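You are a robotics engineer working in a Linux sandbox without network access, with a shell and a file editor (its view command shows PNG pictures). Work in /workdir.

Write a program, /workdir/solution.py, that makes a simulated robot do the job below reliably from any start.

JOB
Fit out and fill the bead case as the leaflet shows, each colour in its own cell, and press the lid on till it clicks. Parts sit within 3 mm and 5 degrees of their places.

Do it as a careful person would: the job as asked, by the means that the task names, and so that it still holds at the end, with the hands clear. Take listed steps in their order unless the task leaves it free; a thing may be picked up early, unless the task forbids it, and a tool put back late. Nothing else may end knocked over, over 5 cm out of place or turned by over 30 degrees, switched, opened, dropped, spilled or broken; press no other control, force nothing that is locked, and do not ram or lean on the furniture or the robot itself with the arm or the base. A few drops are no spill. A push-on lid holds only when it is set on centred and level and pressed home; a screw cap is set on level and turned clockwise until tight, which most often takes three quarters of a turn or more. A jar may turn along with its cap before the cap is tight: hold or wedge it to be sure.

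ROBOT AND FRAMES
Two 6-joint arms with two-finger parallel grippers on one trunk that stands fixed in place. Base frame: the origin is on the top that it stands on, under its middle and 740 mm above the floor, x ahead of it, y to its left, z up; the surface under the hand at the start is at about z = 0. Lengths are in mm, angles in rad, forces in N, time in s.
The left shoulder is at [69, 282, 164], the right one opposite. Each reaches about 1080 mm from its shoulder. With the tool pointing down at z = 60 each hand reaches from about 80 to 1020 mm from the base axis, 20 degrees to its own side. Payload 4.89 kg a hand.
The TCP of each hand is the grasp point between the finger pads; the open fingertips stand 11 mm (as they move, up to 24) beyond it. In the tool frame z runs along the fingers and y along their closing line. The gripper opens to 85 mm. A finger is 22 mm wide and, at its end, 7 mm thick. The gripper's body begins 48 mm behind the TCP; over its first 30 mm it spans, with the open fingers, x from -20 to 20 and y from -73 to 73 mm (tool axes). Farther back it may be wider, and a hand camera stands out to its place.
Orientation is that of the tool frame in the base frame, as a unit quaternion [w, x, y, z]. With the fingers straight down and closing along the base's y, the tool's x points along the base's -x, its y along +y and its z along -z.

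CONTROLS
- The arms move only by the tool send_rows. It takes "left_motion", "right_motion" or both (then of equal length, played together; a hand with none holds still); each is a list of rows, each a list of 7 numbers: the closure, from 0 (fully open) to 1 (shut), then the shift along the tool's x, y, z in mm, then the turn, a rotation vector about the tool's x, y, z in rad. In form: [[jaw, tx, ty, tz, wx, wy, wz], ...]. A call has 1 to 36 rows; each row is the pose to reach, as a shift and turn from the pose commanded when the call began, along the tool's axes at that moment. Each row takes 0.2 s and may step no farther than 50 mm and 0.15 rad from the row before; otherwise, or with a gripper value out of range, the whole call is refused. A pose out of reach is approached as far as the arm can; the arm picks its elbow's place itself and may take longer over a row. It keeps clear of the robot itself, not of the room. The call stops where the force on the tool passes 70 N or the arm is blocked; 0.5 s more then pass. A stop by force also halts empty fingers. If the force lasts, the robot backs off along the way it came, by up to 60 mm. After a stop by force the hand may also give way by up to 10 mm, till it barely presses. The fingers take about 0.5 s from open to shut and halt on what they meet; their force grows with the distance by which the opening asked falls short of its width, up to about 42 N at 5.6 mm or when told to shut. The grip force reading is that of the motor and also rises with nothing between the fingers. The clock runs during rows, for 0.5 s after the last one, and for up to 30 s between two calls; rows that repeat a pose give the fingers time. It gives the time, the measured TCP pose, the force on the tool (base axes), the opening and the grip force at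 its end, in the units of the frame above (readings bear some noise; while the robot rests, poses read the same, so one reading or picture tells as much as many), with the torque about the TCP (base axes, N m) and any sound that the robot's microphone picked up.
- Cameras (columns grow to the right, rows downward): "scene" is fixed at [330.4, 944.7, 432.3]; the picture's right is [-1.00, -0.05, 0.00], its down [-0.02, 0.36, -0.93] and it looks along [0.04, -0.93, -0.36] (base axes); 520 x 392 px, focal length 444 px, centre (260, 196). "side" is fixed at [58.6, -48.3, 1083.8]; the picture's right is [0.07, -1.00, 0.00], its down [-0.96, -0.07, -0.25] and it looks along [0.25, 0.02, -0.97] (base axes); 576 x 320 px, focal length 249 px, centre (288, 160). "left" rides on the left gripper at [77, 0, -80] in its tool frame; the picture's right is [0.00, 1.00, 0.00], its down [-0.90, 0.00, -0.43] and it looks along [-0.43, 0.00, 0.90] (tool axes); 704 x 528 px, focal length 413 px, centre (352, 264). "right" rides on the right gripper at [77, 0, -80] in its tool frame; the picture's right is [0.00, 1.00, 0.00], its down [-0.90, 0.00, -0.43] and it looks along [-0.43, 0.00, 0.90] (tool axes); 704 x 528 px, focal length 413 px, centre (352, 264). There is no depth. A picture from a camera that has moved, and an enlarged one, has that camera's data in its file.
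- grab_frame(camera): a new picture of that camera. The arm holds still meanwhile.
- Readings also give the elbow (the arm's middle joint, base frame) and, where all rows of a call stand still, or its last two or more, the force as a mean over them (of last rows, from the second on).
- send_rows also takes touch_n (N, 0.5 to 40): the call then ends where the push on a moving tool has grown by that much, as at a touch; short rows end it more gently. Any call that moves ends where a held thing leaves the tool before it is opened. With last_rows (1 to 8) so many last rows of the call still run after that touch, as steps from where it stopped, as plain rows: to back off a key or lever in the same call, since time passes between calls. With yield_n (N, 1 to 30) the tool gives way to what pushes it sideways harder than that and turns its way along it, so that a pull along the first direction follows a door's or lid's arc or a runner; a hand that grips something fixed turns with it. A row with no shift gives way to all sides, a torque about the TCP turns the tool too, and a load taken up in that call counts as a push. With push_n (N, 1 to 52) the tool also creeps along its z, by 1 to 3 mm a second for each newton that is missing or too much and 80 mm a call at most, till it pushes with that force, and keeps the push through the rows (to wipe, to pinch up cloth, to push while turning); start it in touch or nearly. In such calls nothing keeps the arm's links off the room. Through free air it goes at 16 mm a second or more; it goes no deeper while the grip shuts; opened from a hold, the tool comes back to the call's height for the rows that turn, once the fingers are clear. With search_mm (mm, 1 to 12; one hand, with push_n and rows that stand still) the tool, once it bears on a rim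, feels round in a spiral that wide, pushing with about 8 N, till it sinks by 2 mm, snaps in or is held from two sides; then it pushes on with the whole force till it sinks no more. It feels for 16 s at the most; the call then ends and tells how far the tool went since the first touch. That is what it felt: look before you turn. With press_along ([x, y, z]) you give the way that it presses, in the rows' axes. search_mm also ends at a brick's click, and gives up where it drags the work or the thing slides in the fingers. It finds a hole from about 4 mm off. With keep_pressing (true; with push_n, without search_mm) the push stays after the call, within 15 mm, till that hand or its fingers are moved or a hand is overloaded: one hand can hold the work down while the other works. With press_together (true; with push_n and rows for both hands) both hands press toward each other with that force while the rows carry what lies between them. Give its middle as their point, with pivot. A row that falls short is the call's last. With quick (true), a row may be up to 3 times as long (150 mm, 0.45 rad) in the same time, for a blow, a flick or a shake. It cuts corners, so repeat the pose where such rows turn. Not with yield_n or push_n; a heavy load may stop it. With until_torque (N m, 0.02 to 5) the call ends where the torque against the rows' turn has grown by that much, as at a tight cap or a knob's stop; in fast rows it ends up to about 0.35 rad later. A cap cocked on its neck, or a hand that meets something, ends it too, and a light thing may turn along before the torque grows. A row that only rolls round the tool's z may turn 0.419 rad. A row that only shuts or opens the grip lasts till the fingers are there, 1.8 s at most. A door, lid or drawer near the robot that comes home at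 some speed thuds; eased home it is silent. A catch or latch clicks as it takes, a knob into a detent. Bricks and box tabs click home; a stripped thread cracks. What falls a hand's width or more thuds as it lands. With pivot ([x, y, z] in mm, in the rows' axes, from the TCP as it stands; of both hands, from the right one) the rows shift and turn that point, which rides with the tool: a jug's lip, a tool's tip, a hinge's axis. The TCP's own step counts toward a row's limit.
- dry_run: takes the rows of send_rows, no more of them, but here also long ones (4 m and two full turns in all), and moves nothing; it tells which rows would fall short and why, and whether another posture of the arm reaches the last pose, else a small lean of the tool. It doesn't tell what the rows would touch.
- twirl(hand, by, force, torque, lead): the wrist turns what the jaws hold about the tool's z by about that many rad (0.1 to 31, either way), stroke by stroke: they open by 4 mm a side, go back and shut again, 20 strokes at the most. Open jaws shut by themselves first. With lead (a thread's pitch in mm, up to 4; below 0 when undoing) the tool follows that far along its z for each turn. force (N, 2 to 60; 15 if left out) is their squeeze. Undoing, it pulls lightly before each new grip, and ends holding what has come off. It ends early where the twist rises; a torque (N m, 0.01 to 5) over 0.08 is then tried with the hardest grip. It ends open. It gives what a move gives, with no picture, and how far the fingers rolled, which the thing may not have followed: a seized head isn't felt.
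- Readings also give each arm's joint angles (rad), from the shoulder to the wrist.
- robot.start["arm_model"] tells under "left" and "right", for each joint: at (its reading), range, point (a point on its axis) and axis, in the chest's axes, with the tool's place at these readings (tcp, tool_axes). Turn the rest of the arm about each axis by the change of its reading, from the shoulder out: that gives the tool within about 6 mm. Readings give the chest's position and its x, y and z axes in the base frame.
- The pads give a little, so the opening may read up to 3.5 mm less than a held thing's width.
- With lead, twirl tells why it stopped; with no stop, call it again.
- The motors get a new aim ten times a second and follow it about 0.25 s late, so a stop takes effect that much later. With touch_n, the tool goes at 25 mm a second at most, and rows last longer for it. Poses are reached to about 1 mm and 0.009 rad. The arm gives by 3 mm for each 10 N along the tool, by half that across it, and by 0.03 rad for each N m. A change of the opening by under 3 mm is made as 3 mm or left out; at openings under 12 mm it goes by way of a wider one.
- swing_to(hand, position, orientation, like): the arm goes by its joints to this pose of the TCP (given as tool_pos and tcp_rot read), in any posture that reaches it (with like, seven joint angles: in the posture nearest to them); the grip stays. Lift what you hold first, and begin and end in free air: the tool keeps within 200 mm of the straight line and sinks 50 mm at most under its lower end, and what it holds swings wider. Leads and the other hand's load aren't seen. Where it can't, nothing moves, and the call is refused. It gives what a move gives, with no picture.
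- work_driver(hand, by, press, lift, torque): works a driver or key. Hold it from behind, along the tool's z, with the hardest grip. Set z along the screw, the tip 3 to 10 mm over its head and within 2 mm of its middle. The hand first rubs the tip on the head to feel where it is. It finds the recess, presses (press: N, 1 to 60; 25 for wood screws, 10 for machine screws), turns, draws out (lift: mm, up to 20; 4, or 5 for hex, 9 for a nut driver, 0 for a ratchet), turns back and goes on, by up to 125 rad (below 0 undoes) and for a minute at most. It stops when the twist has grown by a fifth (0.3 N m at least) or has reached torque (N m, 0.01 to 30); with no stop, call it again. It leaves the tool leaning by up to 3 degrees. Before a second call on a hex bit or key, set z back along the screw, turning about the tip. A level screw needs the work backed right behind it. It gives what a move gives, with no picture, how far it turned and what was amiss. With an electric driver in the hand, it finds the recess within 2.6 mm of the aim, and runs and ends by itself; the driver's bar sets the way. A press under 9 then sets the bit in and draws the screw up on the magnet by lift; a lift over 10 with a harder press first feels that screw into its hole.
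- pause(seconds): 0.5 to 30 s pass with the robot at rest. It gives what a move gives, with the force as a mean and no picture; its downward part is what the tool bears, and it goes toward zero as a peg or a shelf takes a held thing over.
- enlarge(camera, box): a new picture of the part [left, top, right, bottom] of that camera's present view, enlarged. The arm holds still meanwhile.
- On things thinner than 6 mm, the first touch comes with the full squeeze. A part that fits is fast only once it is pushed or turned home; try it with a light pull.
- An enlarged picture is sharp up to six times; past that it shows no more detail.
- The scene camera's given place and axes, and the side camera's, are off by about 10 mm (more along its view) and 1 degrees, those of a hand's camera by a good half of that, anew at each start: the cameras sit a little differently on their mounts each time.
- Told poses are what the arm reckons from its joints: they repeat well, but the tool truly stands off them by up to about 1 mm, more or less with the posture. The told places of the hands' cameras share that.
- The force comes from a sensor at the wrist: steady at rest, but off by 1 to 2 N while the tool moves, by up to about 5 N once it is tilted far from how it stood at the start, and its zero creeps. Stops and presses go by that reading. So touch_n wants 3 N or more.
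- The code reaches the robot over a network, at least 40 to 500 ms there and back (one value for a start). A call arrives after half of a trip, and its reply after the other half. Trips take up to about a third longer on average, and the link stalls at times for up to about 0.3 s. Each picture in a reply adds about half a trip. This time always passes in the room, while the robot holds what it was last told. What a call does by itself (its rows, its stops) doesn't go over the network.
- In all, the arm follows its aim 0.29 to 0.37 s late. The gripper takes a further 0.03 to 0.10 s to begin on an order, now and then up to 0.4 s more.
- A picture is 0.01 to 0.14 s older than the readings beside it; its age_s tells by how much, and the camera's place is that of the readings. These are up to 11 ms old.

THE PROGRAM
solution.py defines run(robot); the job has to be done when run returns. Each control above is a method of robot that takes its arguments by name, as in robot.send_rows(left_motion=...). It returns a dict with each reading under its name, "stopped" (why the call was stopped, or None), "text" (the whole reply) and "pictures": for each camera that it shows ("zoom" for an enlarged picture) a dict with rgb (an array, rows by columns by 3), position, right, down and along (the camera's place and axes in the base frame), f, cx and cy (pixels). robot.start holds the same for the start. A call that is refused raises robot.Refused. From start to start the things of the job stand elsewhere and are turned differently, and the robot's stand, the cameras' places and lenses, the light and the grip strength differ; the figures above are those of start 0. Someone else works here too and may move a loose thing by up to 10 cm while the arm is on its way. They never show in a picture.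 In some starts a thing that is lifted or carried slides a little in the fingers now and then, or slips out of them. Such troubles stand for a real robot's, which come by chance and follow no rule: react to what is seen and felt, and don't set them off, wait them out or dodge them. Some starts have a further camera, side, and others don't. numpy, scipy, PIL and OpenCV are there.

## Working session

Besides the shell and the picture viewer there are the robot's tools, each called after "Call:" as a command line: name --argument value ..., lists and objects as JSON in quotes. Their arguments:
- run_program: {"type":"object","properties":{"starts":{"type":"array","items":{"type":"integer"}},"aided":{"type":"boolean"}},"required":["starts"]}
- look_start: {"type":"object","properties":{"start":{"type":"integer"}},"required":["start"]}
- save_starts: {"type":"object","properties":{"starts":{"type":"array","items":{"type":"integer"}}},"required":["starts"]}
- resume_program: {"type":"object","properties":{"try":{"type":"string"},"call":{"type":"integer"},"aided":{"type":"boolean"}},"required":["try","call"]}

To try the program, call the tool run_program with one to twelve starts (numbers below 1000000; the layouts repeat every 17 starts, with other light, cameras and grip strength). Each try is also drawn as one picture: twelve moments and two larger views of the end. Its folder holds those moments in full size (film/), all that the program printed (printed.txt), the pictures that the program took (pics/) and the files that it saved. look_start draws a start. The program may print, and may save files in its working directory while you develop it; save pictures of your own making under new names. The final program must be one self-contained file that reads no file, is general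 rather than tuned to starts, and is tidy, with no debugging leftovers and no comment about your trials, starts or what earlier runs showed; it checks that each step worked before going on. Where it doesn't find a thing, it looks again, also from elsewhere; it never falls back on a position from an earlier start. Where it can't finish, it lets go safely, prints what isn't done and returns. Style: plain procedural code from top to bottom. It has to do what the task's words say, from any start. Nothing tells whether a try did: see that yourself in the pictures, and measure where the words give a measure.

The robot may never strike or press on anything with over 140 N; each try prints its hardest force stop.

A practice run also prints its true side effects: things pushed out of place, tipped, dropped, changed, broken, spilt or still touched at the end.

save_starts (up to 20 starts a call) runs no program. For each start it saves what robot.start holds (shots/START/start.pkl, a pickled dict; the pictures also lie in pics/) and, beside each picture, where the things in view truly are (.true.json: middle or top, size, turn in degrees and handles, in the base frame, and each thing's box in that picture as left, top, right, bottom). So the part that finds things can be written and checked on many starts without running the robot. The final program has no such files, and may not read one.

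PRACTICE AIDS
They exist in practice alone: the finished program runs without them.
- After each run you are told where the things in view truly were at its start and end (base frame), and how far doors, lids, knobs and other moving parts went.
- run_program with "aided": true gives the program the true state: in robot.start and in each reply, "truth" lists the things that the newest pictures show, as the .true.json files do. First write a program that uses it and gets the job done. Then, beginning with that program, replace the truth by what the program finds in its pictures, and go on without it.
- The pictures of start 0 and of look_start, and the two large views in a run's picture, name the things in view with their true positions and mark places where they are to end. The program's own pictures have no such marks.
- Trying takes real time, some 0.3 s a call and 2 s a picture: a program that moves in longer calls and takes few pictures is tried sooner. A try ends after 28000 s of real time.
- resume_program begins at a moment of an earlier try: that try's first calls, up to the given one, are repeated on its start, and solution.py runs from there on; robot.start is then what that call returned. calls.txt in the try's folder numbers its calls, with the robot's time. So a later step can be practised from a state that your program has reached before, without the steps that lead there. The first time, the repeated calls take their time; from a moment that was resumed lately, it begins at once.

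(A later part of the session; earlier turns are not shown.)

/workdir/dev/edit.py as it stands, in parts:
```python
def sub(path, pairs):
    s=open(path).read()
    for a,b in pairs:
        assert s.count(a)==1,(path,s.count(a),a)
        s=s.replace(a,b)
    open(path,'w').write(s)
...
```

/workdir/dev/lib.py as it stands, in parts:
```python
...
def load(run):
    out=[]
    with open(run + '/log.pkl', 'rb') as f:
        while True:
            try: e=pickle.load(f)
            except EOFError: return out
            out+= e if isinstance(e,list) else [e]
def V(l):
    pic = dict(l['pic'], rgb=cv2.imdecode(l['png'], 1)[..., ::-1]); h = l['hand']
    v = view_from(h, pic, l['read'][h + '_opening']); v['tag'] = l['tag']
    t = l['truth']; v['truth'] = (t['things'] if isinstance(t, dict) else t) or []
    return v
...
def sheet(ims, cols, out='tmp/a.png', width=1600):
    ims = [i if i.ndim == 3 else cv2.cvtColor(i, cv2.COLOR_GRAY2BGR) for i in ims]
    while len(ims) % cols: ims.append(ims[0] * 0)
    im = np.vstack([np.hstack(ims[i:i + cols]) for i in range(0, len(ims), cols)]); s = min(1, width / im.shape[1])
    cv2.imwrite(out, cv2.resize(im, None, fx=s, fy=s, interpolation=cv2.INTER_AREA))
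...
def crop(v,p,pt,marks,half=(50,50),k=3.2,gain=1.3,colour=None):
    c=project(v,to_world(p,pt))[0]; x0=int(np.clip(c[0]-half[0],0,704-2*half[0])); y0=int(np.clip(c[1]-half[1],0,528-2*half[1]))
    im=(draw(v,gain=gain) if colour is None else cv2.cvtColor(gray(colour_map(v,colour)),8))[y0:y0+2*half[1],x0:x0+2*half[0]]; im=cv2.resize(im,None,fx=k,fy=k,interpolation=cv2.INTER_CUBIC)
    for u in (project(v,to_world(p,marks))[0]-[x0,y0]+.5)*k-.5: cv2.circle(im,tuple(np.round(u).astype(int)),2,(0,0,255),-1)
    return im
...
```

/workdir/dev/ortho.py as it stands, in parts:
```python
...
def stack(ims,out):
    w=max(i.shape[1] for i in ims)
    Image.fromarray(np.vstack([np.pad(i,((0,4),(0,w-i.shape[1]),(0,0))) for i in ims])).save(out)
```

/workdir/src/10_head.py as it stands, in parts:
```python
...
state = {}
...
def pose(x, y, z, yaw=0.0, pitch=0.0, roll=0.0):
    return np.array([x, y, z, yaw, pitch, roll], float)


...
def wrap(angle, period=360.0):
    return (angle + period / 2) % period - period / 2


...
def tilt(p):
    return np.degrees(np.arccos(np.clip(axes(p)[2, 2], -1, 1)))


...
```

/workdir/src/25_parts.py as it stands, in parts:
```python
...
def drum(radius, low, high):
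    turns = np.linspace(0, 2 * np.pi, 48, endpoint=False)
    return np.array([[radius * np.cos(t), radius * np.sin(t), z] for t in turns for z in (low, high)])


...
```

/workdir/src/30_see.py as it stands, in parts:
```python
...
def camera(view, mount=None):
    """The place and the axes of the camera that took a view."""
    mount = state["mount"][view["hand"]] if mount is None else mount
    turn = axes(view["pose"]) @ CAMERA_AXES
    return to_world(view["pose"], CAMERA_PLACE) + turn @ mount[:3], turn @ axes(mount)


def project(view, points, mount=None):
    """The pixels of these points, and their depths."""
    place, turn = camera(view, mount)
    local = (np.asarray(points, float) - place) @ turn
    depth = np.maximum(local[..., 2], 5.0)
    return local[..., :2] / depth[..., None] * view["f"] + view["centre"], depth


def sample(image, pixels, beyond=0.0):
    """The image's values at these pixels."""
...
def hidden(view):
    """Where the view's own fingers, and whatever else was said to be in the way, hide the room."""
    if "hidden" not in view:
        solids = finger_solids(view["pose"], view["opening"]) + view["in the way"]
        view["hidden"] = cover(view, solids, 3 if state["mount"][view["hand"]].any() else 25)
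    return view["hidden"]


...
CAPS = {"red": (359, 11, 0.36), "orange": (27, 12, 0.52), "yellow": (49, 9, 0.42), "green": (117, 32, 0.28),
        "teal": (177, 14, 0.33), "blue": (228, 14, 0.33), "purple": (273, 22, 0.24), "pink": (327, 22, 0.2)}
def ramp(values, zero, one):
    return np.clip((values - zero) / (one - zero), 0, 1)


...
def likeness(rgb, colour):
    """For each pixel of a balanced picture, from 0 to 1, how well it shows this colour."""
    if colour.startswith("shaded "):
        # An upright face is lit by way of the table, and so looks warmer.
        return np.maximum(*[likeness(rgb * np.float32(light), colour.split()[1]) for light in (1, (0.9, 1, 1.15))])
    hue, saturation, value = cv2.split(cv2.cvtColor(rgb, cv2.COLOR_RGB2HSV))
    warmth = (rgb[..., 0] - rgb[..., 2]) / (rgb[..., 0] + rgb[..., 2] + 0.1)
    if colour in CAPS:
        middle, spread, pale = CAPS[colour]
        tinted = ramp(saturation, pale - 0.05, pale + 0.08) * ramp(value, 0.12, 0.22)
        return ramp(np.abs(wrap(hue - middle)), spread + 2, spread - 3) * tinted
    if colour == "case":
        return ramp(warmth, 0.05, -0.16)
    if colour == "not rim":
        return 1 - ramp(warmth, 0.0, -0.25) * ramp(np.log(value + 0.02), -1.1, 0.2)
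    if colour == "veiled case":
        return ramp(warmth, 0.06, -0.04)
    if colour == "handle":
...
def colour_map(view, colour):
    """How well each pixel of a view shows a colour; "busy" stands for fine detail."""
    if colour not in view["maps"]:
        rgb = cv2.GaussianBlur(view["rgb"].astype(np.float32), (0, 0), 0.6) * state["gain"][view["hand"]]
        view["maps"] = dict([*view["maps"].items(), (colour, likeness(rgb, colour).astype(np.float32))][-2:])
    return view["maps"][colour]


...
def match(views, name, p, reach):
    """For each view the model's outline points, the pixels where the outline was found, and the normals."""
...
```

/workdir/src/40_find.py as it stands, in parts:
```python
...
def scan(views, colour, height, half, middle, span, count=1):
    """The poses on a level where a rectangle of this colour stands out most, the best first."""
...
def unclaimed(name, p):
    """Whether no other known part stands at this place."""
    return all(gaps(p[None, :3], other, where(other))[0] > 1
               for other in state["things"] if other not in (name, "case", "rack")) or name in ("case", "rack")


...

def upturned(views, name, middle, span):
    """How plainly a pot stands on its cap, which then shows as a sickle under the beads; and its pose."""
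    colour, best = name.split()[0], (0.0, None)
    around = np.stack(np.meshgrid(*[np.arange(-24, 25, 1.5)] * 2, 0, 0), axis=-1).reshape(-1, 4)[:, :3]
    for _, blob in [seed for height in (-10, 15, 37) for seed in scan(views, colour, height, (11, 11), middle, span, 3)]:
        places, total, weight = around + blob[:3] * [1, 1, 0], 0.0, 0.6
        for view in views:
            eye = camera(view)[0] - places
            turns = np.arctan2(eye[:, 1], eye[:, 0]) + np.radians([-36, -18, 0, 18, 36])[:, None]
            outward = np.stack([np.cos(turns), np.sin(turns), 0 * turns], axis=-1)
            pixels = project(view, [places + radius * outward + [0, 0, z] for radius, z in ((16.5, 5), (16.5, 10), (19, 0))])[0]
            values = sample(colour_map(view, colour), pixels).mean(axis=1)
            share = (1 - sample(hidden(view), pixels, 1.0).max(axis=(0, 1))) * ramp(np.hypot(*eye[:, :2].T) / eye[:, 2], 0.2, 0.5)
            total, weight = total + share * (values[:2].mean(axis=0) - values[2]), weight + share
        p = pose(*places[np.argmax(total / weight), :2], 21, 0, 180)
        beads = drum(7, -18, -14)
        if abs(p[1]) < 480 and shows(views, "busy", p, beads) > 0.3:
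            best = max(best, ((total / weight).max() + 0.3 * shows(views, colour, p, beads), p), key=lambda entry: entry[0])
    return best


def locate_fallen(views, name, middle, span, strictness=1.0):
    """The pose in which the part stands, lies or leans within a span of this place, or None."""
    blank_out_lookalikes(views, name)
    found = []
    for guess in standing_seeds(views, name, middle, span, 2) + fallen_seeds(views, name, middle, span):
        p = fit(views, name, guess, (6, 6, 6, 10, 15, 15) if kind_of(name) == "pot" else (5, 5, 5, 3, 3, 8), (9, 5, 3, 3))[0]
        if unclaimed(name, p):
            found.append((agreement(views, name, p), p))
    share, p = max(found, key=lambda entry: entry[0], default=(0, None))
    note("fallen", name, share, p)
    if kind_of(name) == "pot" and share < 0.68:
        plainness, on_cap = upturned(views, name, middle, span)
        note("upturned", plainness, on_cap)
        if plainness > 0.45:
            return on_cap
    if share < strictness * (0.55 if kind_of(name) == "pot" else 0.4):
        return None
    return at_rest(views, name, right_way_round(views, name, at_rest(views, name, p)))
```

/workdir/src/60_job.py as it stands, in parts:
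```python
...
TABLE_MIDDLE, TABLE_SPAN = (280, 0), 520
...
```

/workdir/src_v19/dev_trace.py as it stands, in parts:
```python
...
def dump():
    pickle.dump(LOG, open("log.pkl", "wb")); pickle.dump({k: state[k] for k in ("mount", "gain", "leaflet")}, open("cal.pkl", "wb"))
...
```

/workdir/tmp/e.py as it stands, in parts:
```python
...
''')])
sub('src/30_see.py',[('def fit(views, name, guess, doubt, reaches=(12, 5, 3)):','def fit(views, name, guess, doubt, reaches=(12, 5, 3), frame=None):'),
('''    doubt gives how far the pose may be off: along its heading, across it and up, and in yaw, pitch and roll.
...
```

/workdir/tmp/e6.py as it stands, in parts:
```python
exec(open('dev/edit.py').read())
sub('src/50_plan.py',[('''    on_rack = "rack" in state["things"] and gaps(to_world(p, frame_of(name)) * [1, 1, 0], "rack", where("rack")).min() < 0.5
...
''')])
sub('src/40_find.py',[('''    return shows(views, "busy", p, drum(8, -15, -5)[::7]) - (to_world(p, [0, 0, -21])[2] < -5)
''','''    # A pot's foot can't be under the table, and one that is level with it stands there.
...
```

```bash
cd /workdir; cat dev/lib.py; cat > tmp/inv.py <<'E'
exec(open('dev/lib.py').read())
idx=[]
for f in sorted(glob.glob('tmp/pb_*.pkl')):
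    o=pickle.load(open(f,'rb')); idx.append((f[7:10],o['run'][5:],o['name'],len(o['ls']),np.round(o['t']['centre']).tolist(),o['t']['tilt']))
pickle.dump(idx,open('tmp/pbidx.pk','wb'))
for r in idx:
    if r[5]>165: print(r)
E
python tmp/inv.py
```

```text
import pickle, glob, os, sys, time
import numpy as np
np.set_printoptions(suppress=True, precision=2, linewidth=170)
os.chdir('/workdir')
for f in sorted(glob.glob('src/[0-8]*.py')): exec(compile(open(f).read(), f, 'exec'))
def note(*a): pass
def trace(*a): pass
RUNS = sorted(glob.glob('runs/01[12]_start*'), key=lambda d: int(d.split('start')[1]))
def load(run):
    out=[]
    with open(run + '/log.pkl', 'rb') as f:
        while True:
            try: e=pickle.load(f)
            except EOFError: return out
            out+= e if isinstance(e,list) else [e]
def V(l):
    pic = dict(l['pic'], rgb=cv2.imdecode(l['png'], 1)[..., ::-1]); h = l['hand']
    v = view_from(h, pic, l['read'][h + '_opening']); v['tag'] = l['tag']
    t = l['truth']; v['truth'] = (t['things'] if isinstance(t, dict) else t) or []
    return v
def T(v, name): return [t for t in v['truth'] if t['name'] == name]
def TP(t): return pose(*t['centre'], t['yaw'])
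def near(v, name, p): return min(T(v, name), key=lambda t: np.linalg.norm(np.array(t['centre']) - p[:3]))
def setup(run):
    state['mount'] = {h: np.zeros(6) for h in HANDS}
    if os.path.exists(run + '/cal.pkl'): state.update(pickle.load(open(run + '/cal.pkl', 'rb')))
    return load(run)
def draw(v, items=(), mask=False, gain=1.0):
    im = np.clip(v['rgb'] * gain, 0, 255).astype(np.uint8)[..., ::-1].copy()
    if mask:
        cs, _ = cv2.findContours((hidden(v) > .5).astype(np.uint8), cv2.RETR_LIST, cv2.CHAIN_APPROX_NONE); cv2.drawContours(im, cs, -1, (255, 0, 255), 1)
    for p, name, col in items:
        for _, *solid in shape_of(name, p, to_local(p, camera(v)[0])):
            for q in outline(v, p, *solid, spacing=4)[1]: cv2.circle(im, tuple(np.round(q * 8).astype(int)), 7, col, -1, cv2.LINE_AA, 3)
    return im
def sheet(ims, cols, out='tmp/a.png', width=1600):
    ims = [i if i.ndim == 3 else cv2.cvtColor(i, cv2.COLOR_GRAY2BGR) for i in ims]
    while len(ims) % cols: ims.append(ims[0] * 0)
    im = np.vstack([np.hstack(ims[i:i + cols]) for i in range(0, len(ims), cols)]); s = min(1, width / im.shape[1])
    cv2.imwrite(out, cv2.resize(im, None, fx=s, fy=s, interpolation=cv2.INTER_AREA))
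def setup(run):
    L = load(run); state['mount'] = {h: np.zeros(6) for h in HANDS}; state['gain'] = {}
    for h in HANDS: balance([V(l) for l in L if l['tag'] == 'survey' and l['hand'] == h])
    if os.path.exists(run + '/cal.pkl'): state.update(pickle.load(open(run + '/cal.pkl', 'rb')))
    return L
def pick(L, tag, k=0): return V([l for l in L if l['tag'].startswith(tag)][k])
def gray(m): return (np.clip(m, 0, 1) * 255).astype(np.uint8)
NAMES={'bead case':'case','case lid':'lid'}
def things(v):
    out=[];pots=T(v,'bead pot')
    for t in v['truth']:
        if t['name']=='bead pot':
            if len(pots)==8: out.append((list(CAPS)[pots.index(t)]+' pot',t))
        elif t['name'] in('bead case','case lid','long divider','short divider','clip box'): out.append((NAMES.get(t['name'],t['name']),t))
    return out
def err(name,p,t):
    q=TP(t); 
    if 'pot' in name: q[3]=p[3]
    return np.r_[to_local(q,p[:3]),wrap(p[3]-q[3],180),p[4],p[5]]
def stats(S):
    for k in sorted(S):
        a=np.array(S[k]); print(k,len(a),'mean',a[:,:-1].mean(0),'sd',a[:,:-1].std(0),'max',np.abs(a[:,:-1]).max(0),'sup',np.percentile(a[:,-1],[0,5,50]))
from collections import defaultdict
rng=np.random.default_rng(0)
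def crop(v,p,pt,marks,half=(50,50),k=3.2,gain=1.3,colour=None):
    c=project(v,to_world(p,pt))[0]; x0=int(np.clip(c[0]-half[0],0,704-2*half[0])); y0=int(np.clip(c[1]-half[1],0,528-2*half[1]))
    im=(draw(v,gain=gain) if colour is None else cv2.cvtColor(gray(colour_map(v,colour)),8))[y0:y0+2*half[1],x0:x0+2*half[0]]; im=cv2.resize(im,None,fx=k,fy=k,interpolation=cv2.INTER_CUBIC)
    for u in (project(v,to_world(p,marks))[0]-[x0,y0]+.5)*k-.5: cv2.circle(im,tuple(np.round(u).astype(int)),2,(0,0,255),-1)
    return im
state['leaflet']=(600,0)

def setup2(run):
    L=load(run); state.update(pickle.load(open(run+'/cal.pkl','rb')))
    if not isinstance(state['leaflet'],tuple): state['leaflet']=(state['leaflet'],0)
    return L
state.update(rested=[],jams=[],sag={h:0 for h in HANDS},held={h:None for h in HANDS},shun={h:[] for h in HANDS},load={h:np.zeros((0,4)) for h in HANDS},seated={},things={},failed=[],busy='left')
def off_truth(*a): return ''
('012', '020_start18', 'pink pot', 4, [197.0, 428.0, 21.0], 180)
('013', '020_start18', 'pink pot', 10, [197.0, 428.0, 21.0], 180)
('014', '020_start18', 'pink pot', 10, [197.0, 428.0, 21.0], 180)
('056', '021_start29', 'green pot', 4, [152.0, -296.0, 21.0], 180)
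('057', '021_start29', 'green pot', 10, [152.0, -296.0, 21.0], 180)
('058', '021_start29', 'green pot', 10, [152.0, -296.0, 21.0], 180)
('067', '021_start31', 'blue pot', 3, [-30.0, -182.0, 21.0], 180)
('068', '021_start31', 'blue pot', 10, [-30.0, -182.0, 21.0], 180)
('069', '021_start31', 'blue pot', 10, [-30.0, -182.0, 21.0], 180)
('274', '026_start53', 'teal pot', 4, [152.0, 27.0, 21.0], 180)
('275', '026_start53', 'teal pot', 12, [152.0, 27.0, 21.0], 180)
('276', '026_start53', 'teal pot', 4, [152.0, 27.0, 21.0], 180)
('277', '026_start53', 'teal pot', 12, [152.0, 27.0, 21.0], 180)
('332', '026_start58', 'teal pot', 4, [175.0, 335.0, 21.0], 180)
('333', '026_start58', 'teal pot', 12, [175.0, 335.0, 21.0], 180)
('334', '026_start58', 'teal pot', 4, [175.0, 335.0, 21.0], 180)
('335', '026_start58', 'teal pot', 12, [175.0, 335.0, 21.0], 180)
('368', '026_start65', 'red pot', 4, [155.0, -321.0, 21.0], 180)
('369', '026_start65', 'red pot', 12, [155.0, -321.0, 21.0], 180)
('370', '026_start65', 'red pot', 4, [155.0, -321.0, 21.0], 180)
('371', '026_start65', 'red pot', 12, [155.0, -321.0, 21.0], 180)
('378', '026_start65', 'green pot', 4, [296.0, -258.0, 21.0], 180)
('379', '026_start65', 'green pot', 4, [296.0, -258.0, 21.0], 180)
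('396', '026_start67', 'red pot', 4, [53.0, 173.0, 21.0], 180)
('397', '026_start67', 'red pot', 2, [53.0, 173.0, 21.0], 180)
('406', '026_start67', 'green pot', 4, [56.0, -265.0, 21.0], 180)
('407', '026_start67', 'green pot', 2, [56.0, -265.0, 21.0], 180)
('410', '026_start67', 'teal pot', 4, [145.0, 301.0, 21.0], 180)
('411', '026_start67', 'teal pot', 12, [145.0, 301.0, 21.0], 180)
('412', '026_start67', 'teal pot', 4, [145.0, 301.0, 21.0], 180)
('413', '026_start67', 'teal pot', 12, [145.0, 301.0, 21.0], 180)
```

```bash
cd /workdir; cat > tmp/s3.py <<'E'
exec(open('dev/lib.py').read())
ims=[]
for i in sys.argv[1:]:
    o=pickle.load(open(f'tmp/pb_{i}.pkl','rb')); state.update(o['cal']); t=o['t']; p=pose(*t['centre'])
    row=[]
    for l in o['ls']:
        v=V(l); c=project(v,p[:3])[0]
        if 0<c[0]<704 and 0<c[1]<528 and len(row)<4:
            g=state['gain'][v['hand']]; v2=dict(v); v2['rgb']=np.clip(v['rgb']*g*150,0,255).astype(np.uint8)
            row.append(crop(v2,p,[0,0,0],np.zeros((0,3)),(45,45),2.1,1.0))
    while len(row)<4: row.append(np.zeros_like(row[0]))
    ims+=row
sheet(ims,8)
E
python tmp/s3.py 012 056 067 274 332 368 378 396 406 410 275 333 369 411
```

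```text
(no output)
```

View /workdir/tmp/a.png

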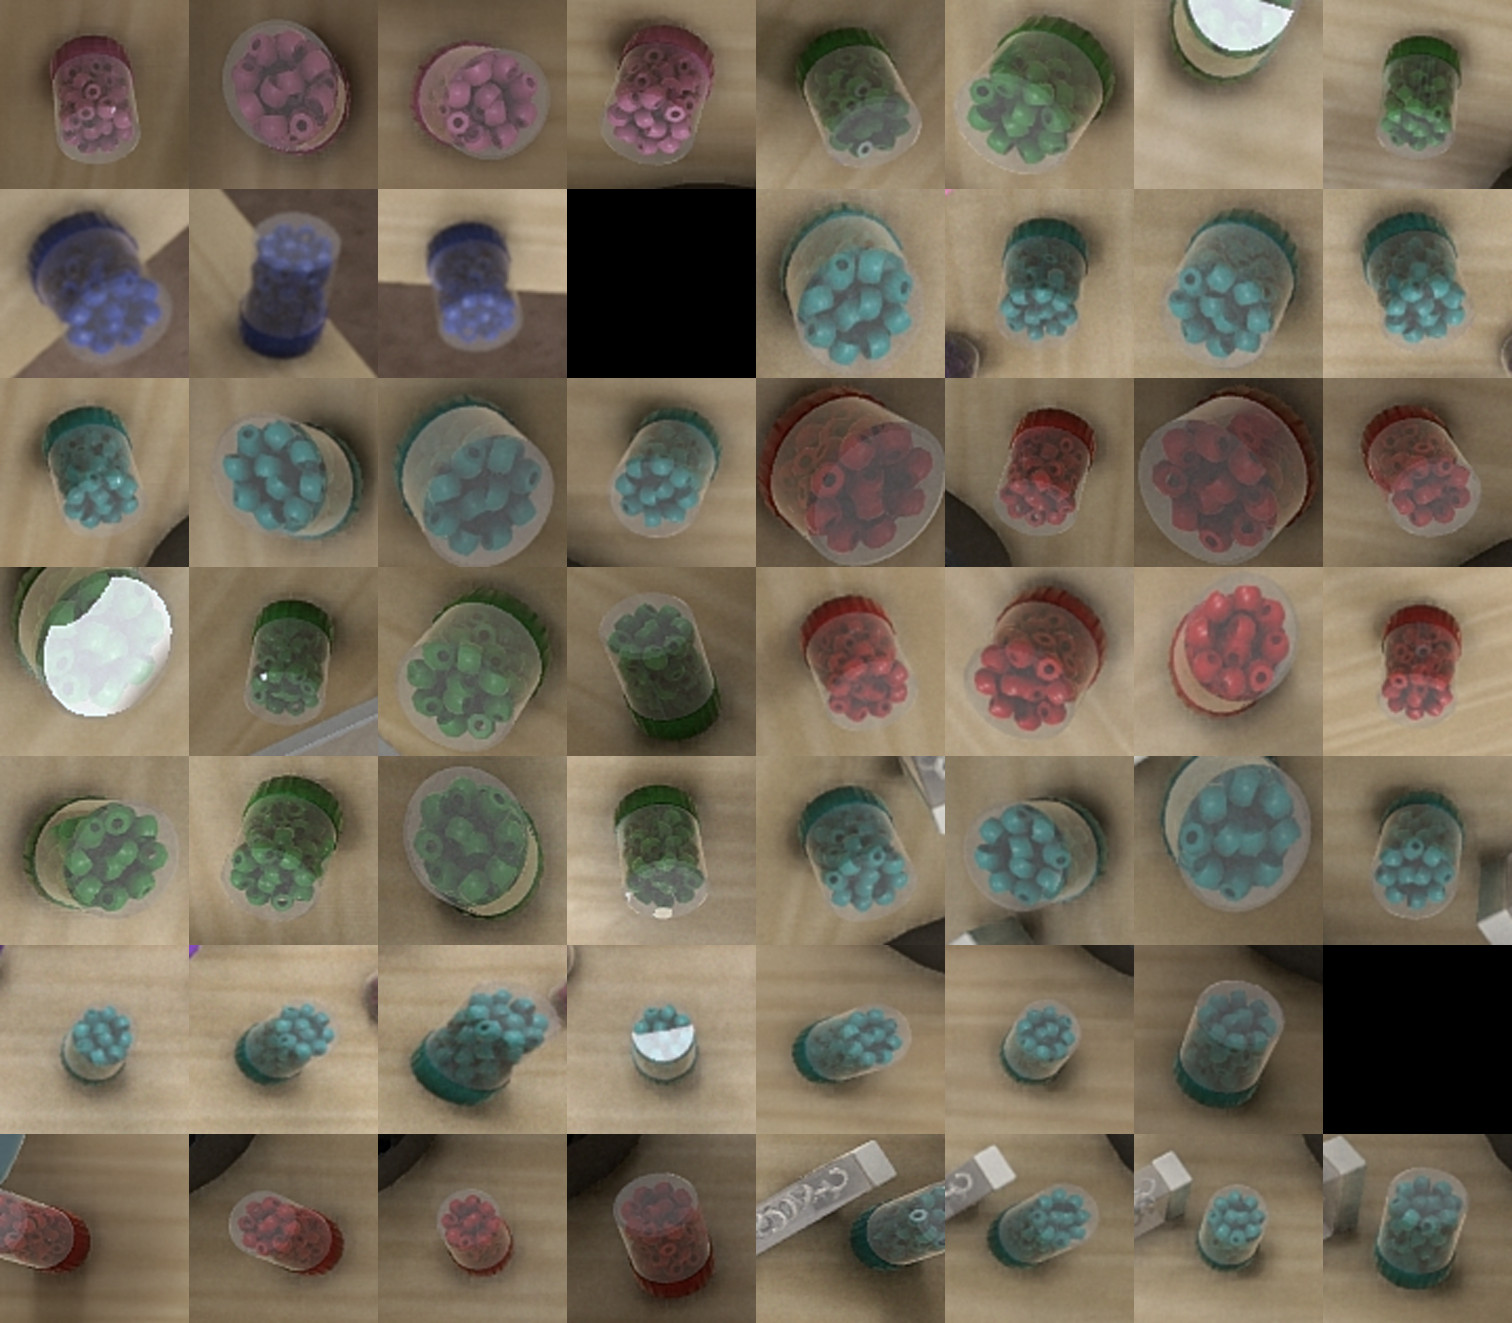

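```bash
cd /workdir; cat > tmp/s4.py <<'E'
exec(open('dev/lib.py').read())
for i in sys.argv[1:]:
    o=pickle.load(open(f'tmp/pb_{i}.pkl','rb')); state.update(o['cal']); t=o['t']; p=pose(*t['centre'][:2],0); col=o['name'].split()[0]
    print(i,col,CAPS[col])
    for l in o['ls']:
        v=V(l); c=project(v,p[:3])[0]
        if 10<c[0]<694 and 10<c[1]<518 and sample(hidden(v),c[None])[0]<.1:
            rgb=cv2.GaussianBlur(v['rgb'].astype(np.float32),(0,0),0.6)*state['gain'][v['hand']]
            eye=camera(v)[0]-p[:3]; a=np.arctan2(eye[1],eye[0])+np.radians([-36,-18,0,18,36])
            out=np.c_[np.cos(a),np.sin(a),0*a]
            def hsv(pts):
                x=np.median(sample(rgb,project(v,pts)[0]),axis=0).astype(np.float32); h=cv2.cvtColor(x[None,None],cv2.COLOR_RGB2HSV)[0,0]; return '(%4d %.2f %.2f)'%(wrap(h[0]-CAPS[col][0]),h[1],h[2])
            top=p[:3]+np.array([[x,y,37] for x in range(-9,10,3) for y in range(-9,10,3)])
            print('   obl %.2f'%(np.hypot(*eye[:2])/eye[2]),'cap',hsv(p[:3]+16.5*out+[0,0,4]),hsv(p[:3]+16.5*out+[0,0,9]),'out',hsv(p[:3]+19.5*out),'side',hsv(p[:3]+15*out+[0,0,24]),'top',hsv(top))
E
python tmp/s4.py 012 056 067 274 332 368 378 396 410 275
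```

```text
012 pink (327, 22, 0.2)
   obl 0.92 cap (  31 0.43 0.45) (  20 0.48 0.52) out (  64 0.34 0.70) side (  24 0.31 0.66) top (  12 0.25 0.78)
   obl 0.14 cap (  45 0.31 0.56) (  45 0.33 0.57) out (  62 0.34 0.53) side (  50 0.30 0.78) top (  13 0.25 0.69)
   obl 0.29 cap (  57 0.32 0.68) (  40 0.34 0.66) out (  65 0.32 0.76) side (  41 0.22 0.82) top (  12 0.27 0.78)
   obl 0.78 cap (  31 0.45 0.52) (  25 0.47 0.60) out (  65 0.32 0.81) side (  29 0.32 0.56) top (  13 0.30 0.86)
056 green (117, 32, 0.28)
   obl 0.85 cap ( -28 0.62 0.26) ( -15 0.66 0.30) out ( -79 0.38 0.51) side ( -35 0.29 0.49) top (  -2 0.08 0.67)
   obl 0.64 cap ( -44 0.39 0.44) ( -20 0.52 0.44) out ( -80 0.29 0.85) side ( -41 0.27 0.57) top (   3 0.16 0.78)
   obl 0.23 cap ( -61 0.30 0.55) ( -50 0.30 0.57) out ( -82 0.23 0.85) side ( -76 0.26 0.95) top (-117 0.00 0.00)
   obl 1.04 cap ( -26 0.58 0.35) ( -13 0.61 0.41) out ( -79 0.26 0.92) side ( -27 0.28 0.48) top (   2 0.18 0.74)
067 blue (228, 14, 0.33)
   obl 0.72 cap (  43 0.13 0.34) (   6 0.40 0.40) out ( 166 0.27 0.88) side (  27 0.15 0.46) top (   6 0.31 0.81)
   obl 1.16 cap (   7 0.39 0.30) (   3 0.48 0.38) out ( 167 0.27 0.64) side (  24 0.14 0.40) top (   6 0.24 0.79)
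   obl 0.97 cap (  11 0.29 0.36) (   3 0.44 0.43) out ( 167 0.28 0.89) side (  18 0.18 0.47) top (   4 0.31 0.89)
274 teal (177, 14, 0.33)
   obl 0.33 cap (-115 0.19 0.69) ( -60 0.16 0.61) out (-140 0.25 0.94) side (-131 0.17 0.76) top (  -4 0.25 0.80)
   obl 0.90 cap ( -24 0.39 0.38) ( -17 0.44 0.42) out (-140 0.26 0.83) side ( -40 0.13 0.43) top (  -1 0.23 0.79)
   obl 0.52 cap ( -91 0.18 0.50) ( -25 0.29 0.48) out (-140 0.28 0.88) side ( -39 0.11 0.67) top (  -1 0.24 0.79)
   obl 0.80 cap ( -11 0.48 0.42) ( -13 0.35 0.41) out (-137 0.24 0.68) side ( -68 0.11 0.47) top (   1 0.26 0.86)
332 teal (177, 14, 0.33)
   obl 0.91 cap ( -17 0.46 0.40) (  -6 0.50 0.52) out (-139 0.25 0.86) side ( -14 0.19 0.58) top (   3 0.25 0.81)
   obl 0.29 cap ( -87 0.19 0.41) (-128 0.18 0.70) out (-137 0.28 0.48) side (-124 0.17 0.72) top (   2 0.27 0.74)
   obl 0.38 cap ( -96 0.19 0.50) ( -53 0.12 0.46) out (-139 0.30 0.68) side (-117 0.10 0.73) top (   3 0.14 0.63)
   obl 0.54 cap ( -30 0.34 0.41) ( -13 0.31 0.52) out (-139 0.27 0.70) side ( -94 0.15 0.54) top (   3 0.25 0.77)
368 red (359, 11, 0.36)
   obl 0.45 cap (  12 0.68 0.46) (  13 0.56 0.44) out (  33 0.36 0.47) side (  18 0.42 0.62) top (  -1 0.22 0.66)
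   obl 1.01 cap (   8 0.75 0.45) (   5 0.70 0.51) out (  34 0.32 0.71) side (  12 0.49 0.53) top (   1 0.31 0.77)
   obl 0.40 cap (  24 0.51 0.37) (  15 0.62 0.36) out (  35 0.36 0.40) side (  20 0.35 0.58) top (   0 0.24 0.60)
   obl 0.63 cap (  12 0.72 0.44) (  11 0.53 0.56) out (  29 0.33 0.62) side (  15 0.41 0.55) top (   1 0.26 0.76)
378 green (117, 32, 0.28)
   obl 0.28 cap ( -39 0.57 0.29) ( -65 0.24 0.68) out (-117 0.00 0.00) side ( -68 0.29 0.75) top (  64 0.05 1.47)
   obl 1.00 cap ( -16 0.63 0.32) (  -7 0.54 0.36) out ( -76 0.29 0.67) side ( -20 0.27 0.46) top (   0 0.16 0.65)
   obl 0.54 cap ( -51 0.34 0.38) ( -23 0.52 0.38) out ( -76 0.30 0.61) side ( -39 0.21 0.62) top (  -2 0.19 0.71)
   obl 1.02 cap ( -15 0.66 0.26) ( -23 0.55 0.27) out ( -69 0.35 0.34) side ( -31 0.29 0.36) top (  -9 0.14 0.60)
396 red (359, 11, 0.36)
   obl 0.81 cap (  10 0.68 0.52) (   6 0.69 0.57) out (  36 0.33 0.89) side (   9 0.38 0.65) top (   0 0.32 0.88)
   obl 0.56 cap (  17 0.50 0.49) (   8 0.70 0.54) out (  33 0.26 0.81) side (  15 0.45 0.65) top (   0 0.36 0.86)
   obl 0.20 cap (  23 0.38 0.88) (  17 0.43 0.86) out (  38 0.24 1.01) side (  29 0.32 1.04) top (   0 0.35 0.87)
   obl 0.96 cap (  12 0.63 0.52) (   7 0.74 0.58) out (  36 0.27 0.97) side (  12 0.46 0.68) top (   0 0.34 0.91)
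410 teal (177, 14, 0.33)
   obl 0.83 cap ( -67 0.20 0.37) ( -22 0.45 0.42) out (-138 0.29 0.87) side ( -28 0.16 0.53) top (   0 0.24 0.79)
   obl 0.33 cap (-117 0.21 0.49) ( -76 0.18 0.44) out (-141 0.29 0.66) side (-129 0.19 0.65) top (  -1 0.26 0.72)
   obl 0.25 cap ( -96 0.17 0.55) ( -43 0.16 0.50) out (-177 0.00 0.00) side (-123 0.13 0.89) top (   0 0.23 0.71)
   obl 0.55 cap ( -80 0.21 0.43) ( -25 0.35 0.39) out (-138 0.29 0.78) side ( -76 0.14 0.52) top (   0 0.25 0.71)
275 teal (177, 14, 0.33)
   obl 0.31 cap (-101 0.17 0.55) ( -91 0.16 0.54) out (-140 0.24 0.82) side (-124 0.17 0.74) top (   4 0.28 0.83)
   obl 0.71 cap ( -38 0.25 0.44) ( -18 0.41 0.42) out (-138 0.27 0.93) side ( -54 0.12 0.58) top (   4 0.25 0.85)
   obl 1.15 cap ( -20 0.49 0.36) ( -10 0.55 0.45) out (-139 0.27 0.85) side ( -19 0.21 0.51) top (   2 0.26 0.85)
   obl 0.27 cap ( -99 0.16 0.51) (-109 0.13 0.65) out (-139 0.24 0.72) side (-125 0.18 0.77) top (  15 0.10 1.25)
   obl 0.60 cap ( -33 0.27 0.37) ( -20 0.25 0.43) out (-137 0.23 0.66) side ( -84 0.12 0.50) top (   0 0.26 0.78)
   obl 1.00 cap ( -10 0.50 0.43) (  -9 0.45 0.43) out (-137 0.28 0.70) side ( -48 0.10 0.46) top (  10 0.06 1.43)
```

```bash
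cd /workdir; cp -r src src_v23; cat dev/edit.py; cat > tmp/e1.py <<'E'
exec(open('dev/edit.py').read())
sub('src/30_see.py',[('''    if colour in CAPS:
        middle, spread, pale = CAPS[colour]
''','''    if colour.startswith("beads "):
        middle, spread, pale = CAPS[colour.split()[1]]
        tinted = ramp(np.abs(wrap(hue - middle)), spread + 2, spread - 3) * ramp(saturation, 0.3 * pale, 0.5 * pale)
        return tinted * ramp(cv2.GaussianBlur(likeness(rgb, "busy"), (0, 0), 2), 0.1, 0.4)
    if colour in CAPS:
        middle, spread, pale = CAPS[colour]
''')])
s=open('src/40_find.py').read()
a=s.index('def upturned'); b=s.index('def locate_fallen')
s=s[:a]+'''def upturned(views, name, middle, span):
    """How plainly a pot stands on its cap, which then shows as a sickle under the beads; and its pose."""
    colour, best = name.split()[0], (0.0, None)
    around = np.stack(np.meshgrid(*[np.arange(-12, 12.1, 0.75)] * 2, 0), axis=-1).reshape(-1, 3)
    disc = np.vstack([drum(radius, 37, 37)[::8] for radius in (4, 8, 11)])
    for _, blob in scan(views, "beads " + colour, 37, (10, 10), middle, span, 4):
        places, totals, weights = around + blob[:3] * [1, 1, 0], np.zeros((2, len(around))), np.full((2, len(around)), 0.7)
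        for view in views:
            eye = camera(view)[0] - blob[:3]
            turns = np.arctan2(eye[1], eye[0]) + np.radians([-40, -20, 0, 20, 40])
            outward = np.c_[np.cos(turns), np.sin(turns), 0 * turns]
            cues = [("beads " + colour, disc, -17 * outward + [0, 0, 37], 1.0),
                    ("shaded " + colour, np.vstack([16.5 * outward + [0, 0, z] for z in (6, 10)]), 19 * outward,
                     ramp(np.hypot(*eye[:2]) / eye[2], 0.35, 0.75))]
            for i, (tint, *regions, worth) in enumerate(cues):
                inside, outside = (project(view, places + points[:, None])[0] for points in regions)
                share = worth * (1 - sample(hidden(view), np.vstack([inside, outside]), 1.0).max(axis=0))
                totals[i] += share * (sample(colour_map(view, tint), inside).mean(axis=0)
                                      - sample(colour_map(view, tint), outside).mean(axis=0))
                weights[i] += share
        scores = np.sqrt(np.maximum(totals / weights, 0).prod(axis=0))
        p = pose(*places[np.argmax(scores), :2], 21, 0, 180)
        note("up", p, scores.max(), (totals / weights)[:, np.argmax(scores)] * 100)
        if abs(p[1]) < 480 and scores.max() > best[0] and unclaimed(name, p):
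            best = scores.max(), p
    return best


'''+s[b:]
open('src/40_find.py','w').write(s)
E
python tmp/e1.py; cat > dev/upbench.py <<'E'
exec(open('dev/lib.py').read())
idx=pickle.load(open('tmp/pbidx.pk','rb'))
ids=[r[0] for r in idx if (r[5]>165)==(sys.argv[1]=='inv')] if sys.argv[1] in('inv','other') else sys.argv[1:]
if sys.argv[1]=='other': ids=ids[int(sys.argv[2])::int(sys.argv[3])]
for i in ids:
    o=pickle.load(open(f'tmp/pb_{i}.pkl','rb')); state.update(o['cal']); t=o['t']; name=o['name']
    if not isinstance(state['leaflet'],tuple): state['leaflet']=(state['leaflet'],0)
    state['things']={k:v for k,v in o['ls'][-1]['things'].items() if k!=name}; vs=[V(l) for l in o['ls']]
    wide=len(vs)>5; t0=time.time(); got=[]
    def note(*a): got.append(a)
    s,p=upturned(vs,name,TABLE_MIDDLE if wide else np.array(t['centre'][:2])+[25,-20],TABLE_SPAN if wide else 230)
    g=[a for a in got if p is not None and a[1] is p]
    print(i,o['run'][5:],name[:-4],len(vs),np.round(t['centre']).astype(int).tolist(),t['tilt'],'%.2f'%s,None if p is None else np.round((p[:2]-t['centre'][:2]),1),g and np.round(g[0][3]),'others',[round(float(a[2]),2) for a in got if a[1] is not p],'%.0fs'%(time.time()-t0),flush=True)
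E
python dev/upbench.py inv
```

```text
def sub(path, pairs):
    s=open(path).read()
    for a,b in pairs:
        assert s.count(a)==1,(path,s.count(a),a)
        s=s.replace(a,b)
    open(path,'w').write(s)
def between(path,a,b):
    s=open(path).read(); i=s.index(a); return s[i:s.index(b,i)] if b else s[i:]
012 020_start18 pink 4 [197, 428, 21] 180 0.77 [0.9 0.8] [81. 73.] others [0.25, 0.21, 0.32] 0s
013 020_start18 pink 10 [197, 428, 21] 180 0.76 [0.4 0.2] [70. 82.] others [0.01, 0.08, 0.03] 0s
014 020_start18 pink 10 [197, 428, 21] 180 0.75 [0.4 0.9] [68. 83.] others [0.01, 0.05, 0.03] 0s
056 021_start29 green 4 [152, -296, 21] 180 0.65 [-0.5  0. ] [53. 80.] others [0.65, 0.0, 0.01] 0s
057 021_start29 green 10 [152, -296, 21] 180 0.68 [-0.6  0.4] [58. 78.] others [0.11, 0.0, 0.01] 0s
058 021_start29 green 10 [152, -296, 21] 180 0.68 [-0.6  0.4] [59. 78.] others [0.11, 0.0, 0.08] 0s
067 021_start31 blue 3 [-30, -182, 21] 180 0.76 [-1.3  1.1] [72. 81.] others [0.12, 0.09, 0.0] 0s
068 021_start31 blue 10 [-30, -182, 21] 180 0.75 [-0.4  0.5] [68. 83.] others [0.03, 0.15, 0.06] 0s
069 021_start31 blue 10 [-30, -182, 21] 180 0.76 [0.3 0.5] [70. 83.] others [0.03, 0.07, 0.14] 0s
274 026_start53 teal 4 [152, 27, 21] 180 0.68 [1.7 1.1] [73. 64.] others [0.05, 0.0, 0.0] 0s
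275 026_start53 teal 12 [152, 27, 21] 180 0.68 [0.6 0.4] [65. 71.] others [0.0, 0.09, 0.05] 0s
276 026_start53 teal 4 [152, 27, 21] 180 0.60 [0.9 0.8] [69. 51.] others [0.05, 0.05, 0.04] 0s
277 026_start53 teal 12 [152, 27, 21] 180 0.68 [0.6 1.2] [65. 72.] others [0.0, 0.0, 0.0] 0s
332 026_start58 teal 4 [175, 335, 21] 180 0.60 [ 1.2 -1.1] [62. 58.] others [0.09, 0.0, 0.1] 0s
333 026_start58 teal 12 [175, 335, 21] 180 0.68 [ 1.2 -1.7] [64. 73.] others [0.16, 0.14, 0.01] 0s
334 026_start58 teal 4 [175, 335, 21] 180 0.72 [ 0.6 -1.1] [70. 74.] others [0.0, 0.0, 0.1] 0s
335 026_start58 teal 12 [175, 335, 21] 180 0.70 [ 1.2 -1.7] [65. 74.] others [0.18, 0.12, 0.01] 0s
368 026_start65 red 4 [155, -321, 21] 180 0.58 [2.  0.3] [62. 54.] others [0.0, 0.55] 0s
369 026_start65 red 12 [155, -321, 21] 180 0.68 [2.  0.6] [72. 65.] others [0.06, 0.04, 0.0] 0s
370 026_start65 red 4 [155, -321, 21] 180 0.39 [2. 0.] [33. 46.] others [0.03] 0s
371 026_start65 red 12 [155, -321, 21] 180 0.67 [2.  0.6] [72. 62.] others [0.03, 0.07, 0.0] 0s
378 026_start65 green 4 [296, -258, 21] 180 0.63 [1.2 1.1] [50. 79.] others [0.01, 0.0, 0.61] 0s
379 026_start65 green 4 [296, -258, 21] 180 0.67 [1.2 1.5] [55. 82.] others [0.61, 0.0, 0.04] 0s
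396 026_start67 red 4 [53, 173, 21] 180 0.79 [-1.3  0. ] [83. 76.] others [0.0, 0.72] 0s
397 026_start67 red 2 [53, 173, 21] 180 0.68 [-1.7  0.8] [72. 65.] others [0.0] 0s
406 026_start67 green 4 [56, -265, 21] 180 0.63 [-1.   1.1] [55. 73.] others [0.62, 0.0, 0.0] 0s
407 026_start67 green 2 [56, -265, 21] 180 0.57 [-0.4  1.1] [44. 73.] others [0.56, 0.0, 0.1] 0s
410 026_start67 teal 4 [145, 301, 21] 180 0.62 [-0.9  0.8] [68. 56.] others [0.0, 0.0, 0.0] 0s
411 026_start67 teal 12 [145, 301, 21] 180 0.68 [-1.3  0.5] [69. 68.] others [0.0, 0.02, 0.07] 1s
412 026_start67 teal 4 [145, 301, 21] 180 0.72 [-2.4  1.5] [70. 73.] others [0.0, 0.0, 0.11] 0s
413 026_start67 teal 12 [145, 301, 21] 180 0.71 [-1.3  0.5] [71. 70.] others [0.08, 0.0, 0.0] 1s
```

```bash
cd /workdir; (python dev/upbench.py other 0 2 > tmp/o0.txt &  python dev/upbench.py other 1 2 > tmp/o1.txt; wait); cat tmp/o0.txt tmp/o1.txt | python -c "
import sys,re
rows=[]
for l in sys.stdin:
    m=re.match(r'(\d+) (\S+) (\w+) (\d+) \[.*?\] (\S+) (\S+)',l); rows.append((float(m[6]),l.strip()[:130]))
rows.sort(reverse=True)
import numpy as np
print(np.histogram([r[0] for r in rows],np.arange(0,.9,.05))[0])
for r in rows[:40]: print(r[1])"
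```

```text
[10  2  3 27 68 35 47 33 92 58 16  2  0  0  0  0  0]
015 020_start21 red 4 [208, -239, 17] 88 0.59 [0.5 3.7] [53. 66.] others [0.0, 0.59] 0s
110 022_start32 pink 4 [224, 243, 17] 88 0.58 [2.8 4.1] [64. 53.] others [0.0, 0.0, 0.52] 0s
422 026_start67 pink 4 [261, -224, 17] 88 0.53 [-5.4  3.3] [67. 42.] others [0.28, 0.0] 0s
346 026_start59 red 4 [222, -199, 17] 88 0.53 [-3.6  0.8] [68. 41.] others [] 0s
111 022_start32 pink 4 [224, 243, 17] 88 0.53 [3.9 3.8] [65. 44.] others [0.0, 0.0, 0.0] 0s
108 022_start32 blue 4 [200, -140, 16] 88 0.53 [-0.9  6. ] [58. 48.] others [0.4, 0.05, 0.04] 0s
398 026_start67 red 4 [210, 197, 17] 88 0.52 [ 2.1 -0.8] [63. 42.] others [0.27] 0s
017 020_start21 red 4 [262, -258, 17] 88 0.52 [-2.8  3. ] [67. 40.] others [] 0s
394 026_start65 pink 4 [435, -78, 16] 88 0.51 [3.9 4.5] [62. 42.] others [0.0, 0.46] 0s
393 026_start65 pink 4 [509, -19, 17] 88 0.51 [6.9 1.5] [59. 44.] others [0.49] 0s
162 025_start43 red 4 [199, -217, 17] 88 0.51 [-4.3  2.2] [66. 40.] others [] 0s
395 026_start65 pink 4 [435, -78, 16] 88 0.50 [3.9 4.5] [57. 43.] others [0.0] 0s
344 026_start59 red 4 [92, -175, 17] 88 0.50 [-2.1 -4.5] [61. 42.] others [] 0s
325 026_start58 red 4 [158, -37, 17] 88 0.50 [-2.8 -3.8] [57. 44.] others [0.0, 0.0] 0s
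291 026_start53 pink 4 [85, -68, 17] 88 0.50 [1.7 6. ] [54. 46.] others [0.0] 0s
286 026_start53 pink 4 [161, 96, 16] 88 0.50 [-4.3  0. ] [62. 40.] others [0.25, 0.06] 0s
182 025_start48 pink 4 [440, -41, 16] 88 0.50 [-0.6  6. ] [60. 41.] others [0.0] 0s
180 025_start48 pink 4 [440, -40, 17] 88 0.50 [1.7 5.2] [60. 41.] others [0.0] 0s
163 025_start43 red 4 [199, -217, 17] 88 0.49 [-5.1  2.2] [56. 43.] others [] 0s
102 022_start31 pink 4 [438, -78, 17] 88 0.49 [2.1 4.5] [59. 41.] others [0.0, 0.47, 0.0] 0s
025 020_start21 blue 4 [238, -178, 17] 88 0.49 [-2.4 -4.8] [61. 39.] others [0.04] 0s
018 020_start21 red 4 [262, -258, 17] 88 0.49 [-2.8  3. ] [61. 39.] others [] 0s
312 026_start54 blue 4 [240, -202, 17] 88 0.48 [-5.8  1.8] [67. 35.] others [0.38, 0.0] 0s
285 026_start53 pink 4 [121, 142, 17] 88 0.48 [0.2 4.5] [60. 39.] others [0.01, 0.0, 0.0] 0s
262 026_start53 red 4 [181, -120, 16] 88 0.48 [-5.1  2.2] [58. 40.] others [0.0, 0.0, 0.0] 0s
190 025_start48 pink 4 [441, -40, 17] 88 0.48 [0.2 6. ] [58. 40.] others [0.0] 0s
188 025_start48 pink 4 [440, -40, 16] 88 0.48 [1.7 5.2] [58. 40.] others [0.0] 0s
187 025_start48 pink 4 [437, -39, 17] 88 0.48 [0.9 5.2] [59. 39.] others [0.0] 0s
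184 025_start48 pink 4 [439, -40, 17] 88 0.48 [0.9 5.2] [59. 39.] others [0.0, 0.0] 0s
107 022_start32 blue 4 [194, -54, 17] 88 0.48 [-0.6  6. ] [47. 50.] others [0.27, 0.05, 0.06] 0s
106 022_start32 blue 4 [194, -54, 17] 88 0.48 [-2.1  1.5] [59. 40.] others [0.0, 0.32, 0.0] 0s
075 021_start31 pink 4 [503, -26, 17] 88 0.48 [3.6 0.8] [58. 39.] others [0.15, 0.04, 0.45] 0s
023 020_start21 blue 4 [241, -179, 17] 88 0.48 [-3.2 -4.8] [59. 39.] others [0.05] 0s
016 020_start21 red 4 [208, -239, 17] 88 0.48 [-2.1  4.5] [57. 41.] others [] 0s
387 026_start65 blue 4 [270, -174, 17] 88 0.47 [ 6.2 -2.2] [45. 49.] others [0.43, 0.31] 0s
338 026_start58 blue 4 [400, -78, 16] 88 0.47 [-2.1 -7.8] [50. 44.] others [0.0, 0.05, 0.06] 0s
296 026_start54 red 4 [449, -155, 17] 88 0.47 [1.7 3. ] [65. 34.] others [0.04, 0.0, 0.39] 0s
293 026_start53 pink 4 [179, -139, 17] 88 0.47 [4.7 3. ] [57. 40.] others [0.34] 0s
282 026_start53 purple 4 [180, -121, 16] 88 0.47 [-4.3  0.8] [65. 34.] others [0.44] 0s
191 025_start48 pink 4 [441, -40, 17] 88 0.47 [0.2 5.2] [59. 37.] others [0.0] 0s
```

```bash
cd /workdir; cat > dev/potbench2.py <<'E'
exec(open('dev/lib.py').read())
idx=pickle.load(open('tmp/pbidx.pk','rb'))
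ids=[r[0] for r in sorted(idx,key=lambda r:r[5]<165)][int(sys.argv[1])::int(sys.argv[2])]
for i in ids:
    o=pickle.load(open(f'tmp/pb_{i}.pkl','rb')); state.update(o['cal']); t=o['t']; name=o['name']
    if not isinstance(state['leaflet'],tuple): state['leaflet']=(state['leaflet'],0)
    state['things']={k:v for k,v in o['ls'][-1]['things'].items() if k!=name}; vs=[V(l) for l in o['ls']]
    wide=len(vs)>5; t0=time.time(); got={}
    def note(*a): got[a[0]]=a
    args=(vs,name,TABLE_MIDDLE if wide else np.array(t['centre'][:2])+[25,-20],TABLE_SPAN if wide else 230)
    p=locate_fallen(*args); s,q=upturned(*args); share,f=got['fallen'][2:4]
    e=lambda p: 999 if p is None else np.linalg.norm(p[:3]-t['centre'])
    print(i,o['run'][5:],name[:-4],len(vs),t['tilt'],'%.2f %.1f %d'%(share,e(f),-1 if f is None else tilt(f)),'%.2f %.1f'%(s,e(q)),'%.1f %d'%(e(p),-1 if p is None else tilt(p)),flush=True)
E
export OMP_NUM_THREADS=1; (timeout 560 python dev/potbench2.py 0 2 > tmp/o0.txt & timeout 560 python dev/potbench2.py 1 2 > tmp/o1.txt; wait); cat tmp/o0.txt tmp/o1.txt | wc -l;  cat tmp/o0.txt tmp/o1.txt | sort | awk '$5>165'; echo; cat tmp/o0.txt tmp/o1.txt | sort | awk '$5<165 && ($6<0.7 || $9>$6-0.2)'
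```

```text
244
012 020_start18 pink 4 180 0.57 110.5 83 0.77 1.2 1.2 180
013 020_start18 pink 10 180 0.48 11.9 82 0.76 0.4 0.4 180
014 020_start18 pink 10 180 0.54 11.5 85 0.75 1.0 1.0 180
056 021_start29 green 4 180 0.47 14.1 87 0.65 0.5 0.5 180
057 021_start29 green 10 180 0.49 15.1 80 0.68 0.7 0.7 180
058 021_start29 green 10 180 0.44 14.2 81 0.68 0.7 0.7 180
067 021_start31 blue 3 180 0.60 17.1 77 0.76 1.7 1.7 180
068 021_start31 blue 10 180 0.60 11.0 82 0.75 0.7 0.7 180
069 021_start31 blue 10 180 0.58 12.1 78 0.76 0.6 0.6 180
274 026_start53 teal 4 180 0.38 13.4 93 0.68 2.0 2.0 180
275 026_start53 teal 12 180 0.44 20.5 63 0.68 0.7 0.7 180
276 026_start53 teal 4 180 0.35 180.8 86 0.60 1.2 1.2 180
277 026_start53 teal 12 180 0.45 20.5 63 0.68 1.3 1.3 180
332 026_start58 teal 4 180 0.55 224.9 71 0.60 1.7 1.7 180
333 026_start58 teal 12 180 0.51 256.5 79 0.68 2.1 2.1 180
334 026_start58 teal 4 180 0.36 10.5 83 0.72 1.2 1.2 180
335 026_start58 teal 12 180 0.50 256.5 89 0.70 2.1 2.1 180
368 026_start65 red 4 180 0.48 12.2 89 0.58 2.0 2.0 180
369 026_start65 red 12 180 0.53 18.7 82 0.68 2.1 2.1 180
370 026_start65 red 4 180 0.33 22.7 102 0.39 2.0 999.0 -1
371 026_start65 red 12 180 0.62 21.0 81 0.67 2.1 2.1 180
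378 026_start65 green 4 180 0.40 10.3 86 0.63 1.7 1.7 180
379 026_start65 green 4 180 0.38 17.2 77 0.67 2.0 2.0 180
396 026_start67 red 4 180 0.43 14.3 83 0.79 1.3 1.3 180
397 026_start67 red 2 180 0.45 10.2 84 0.68 1.8 1.8 180
406 026_start67 green 4 180 0.56 13.8 79 0.63 1.5 1.5 180
407 026_start67 green 2 180 0.49 12.1 85 0.57 1.2 1.2 180
410 026_start67 teal 4 180 0.46 241.5 53 0.62 1.2 1.2 180
411 026_start67 teal 12 180 0.36 242.1 80 0.68 1.4 1.4 180
412 026_start67 teal 4 180 0.36 14.2 87 0.72 2.8 2.8 180
413 026_start67 teal 12 180 0.38 240.7 80 0.71 1.4 1.4 180

118 023_start38 pink 10 0 0.42 0.7 2 0.18 18.7 999.0 -1
119 023_start38 pink 10 0 0.44 0.4 2 0.19 10.1 999.0 -1
134 025_start41 purple 3 88 0.56 1.6 90 0.21 8.8 1.3 90
```

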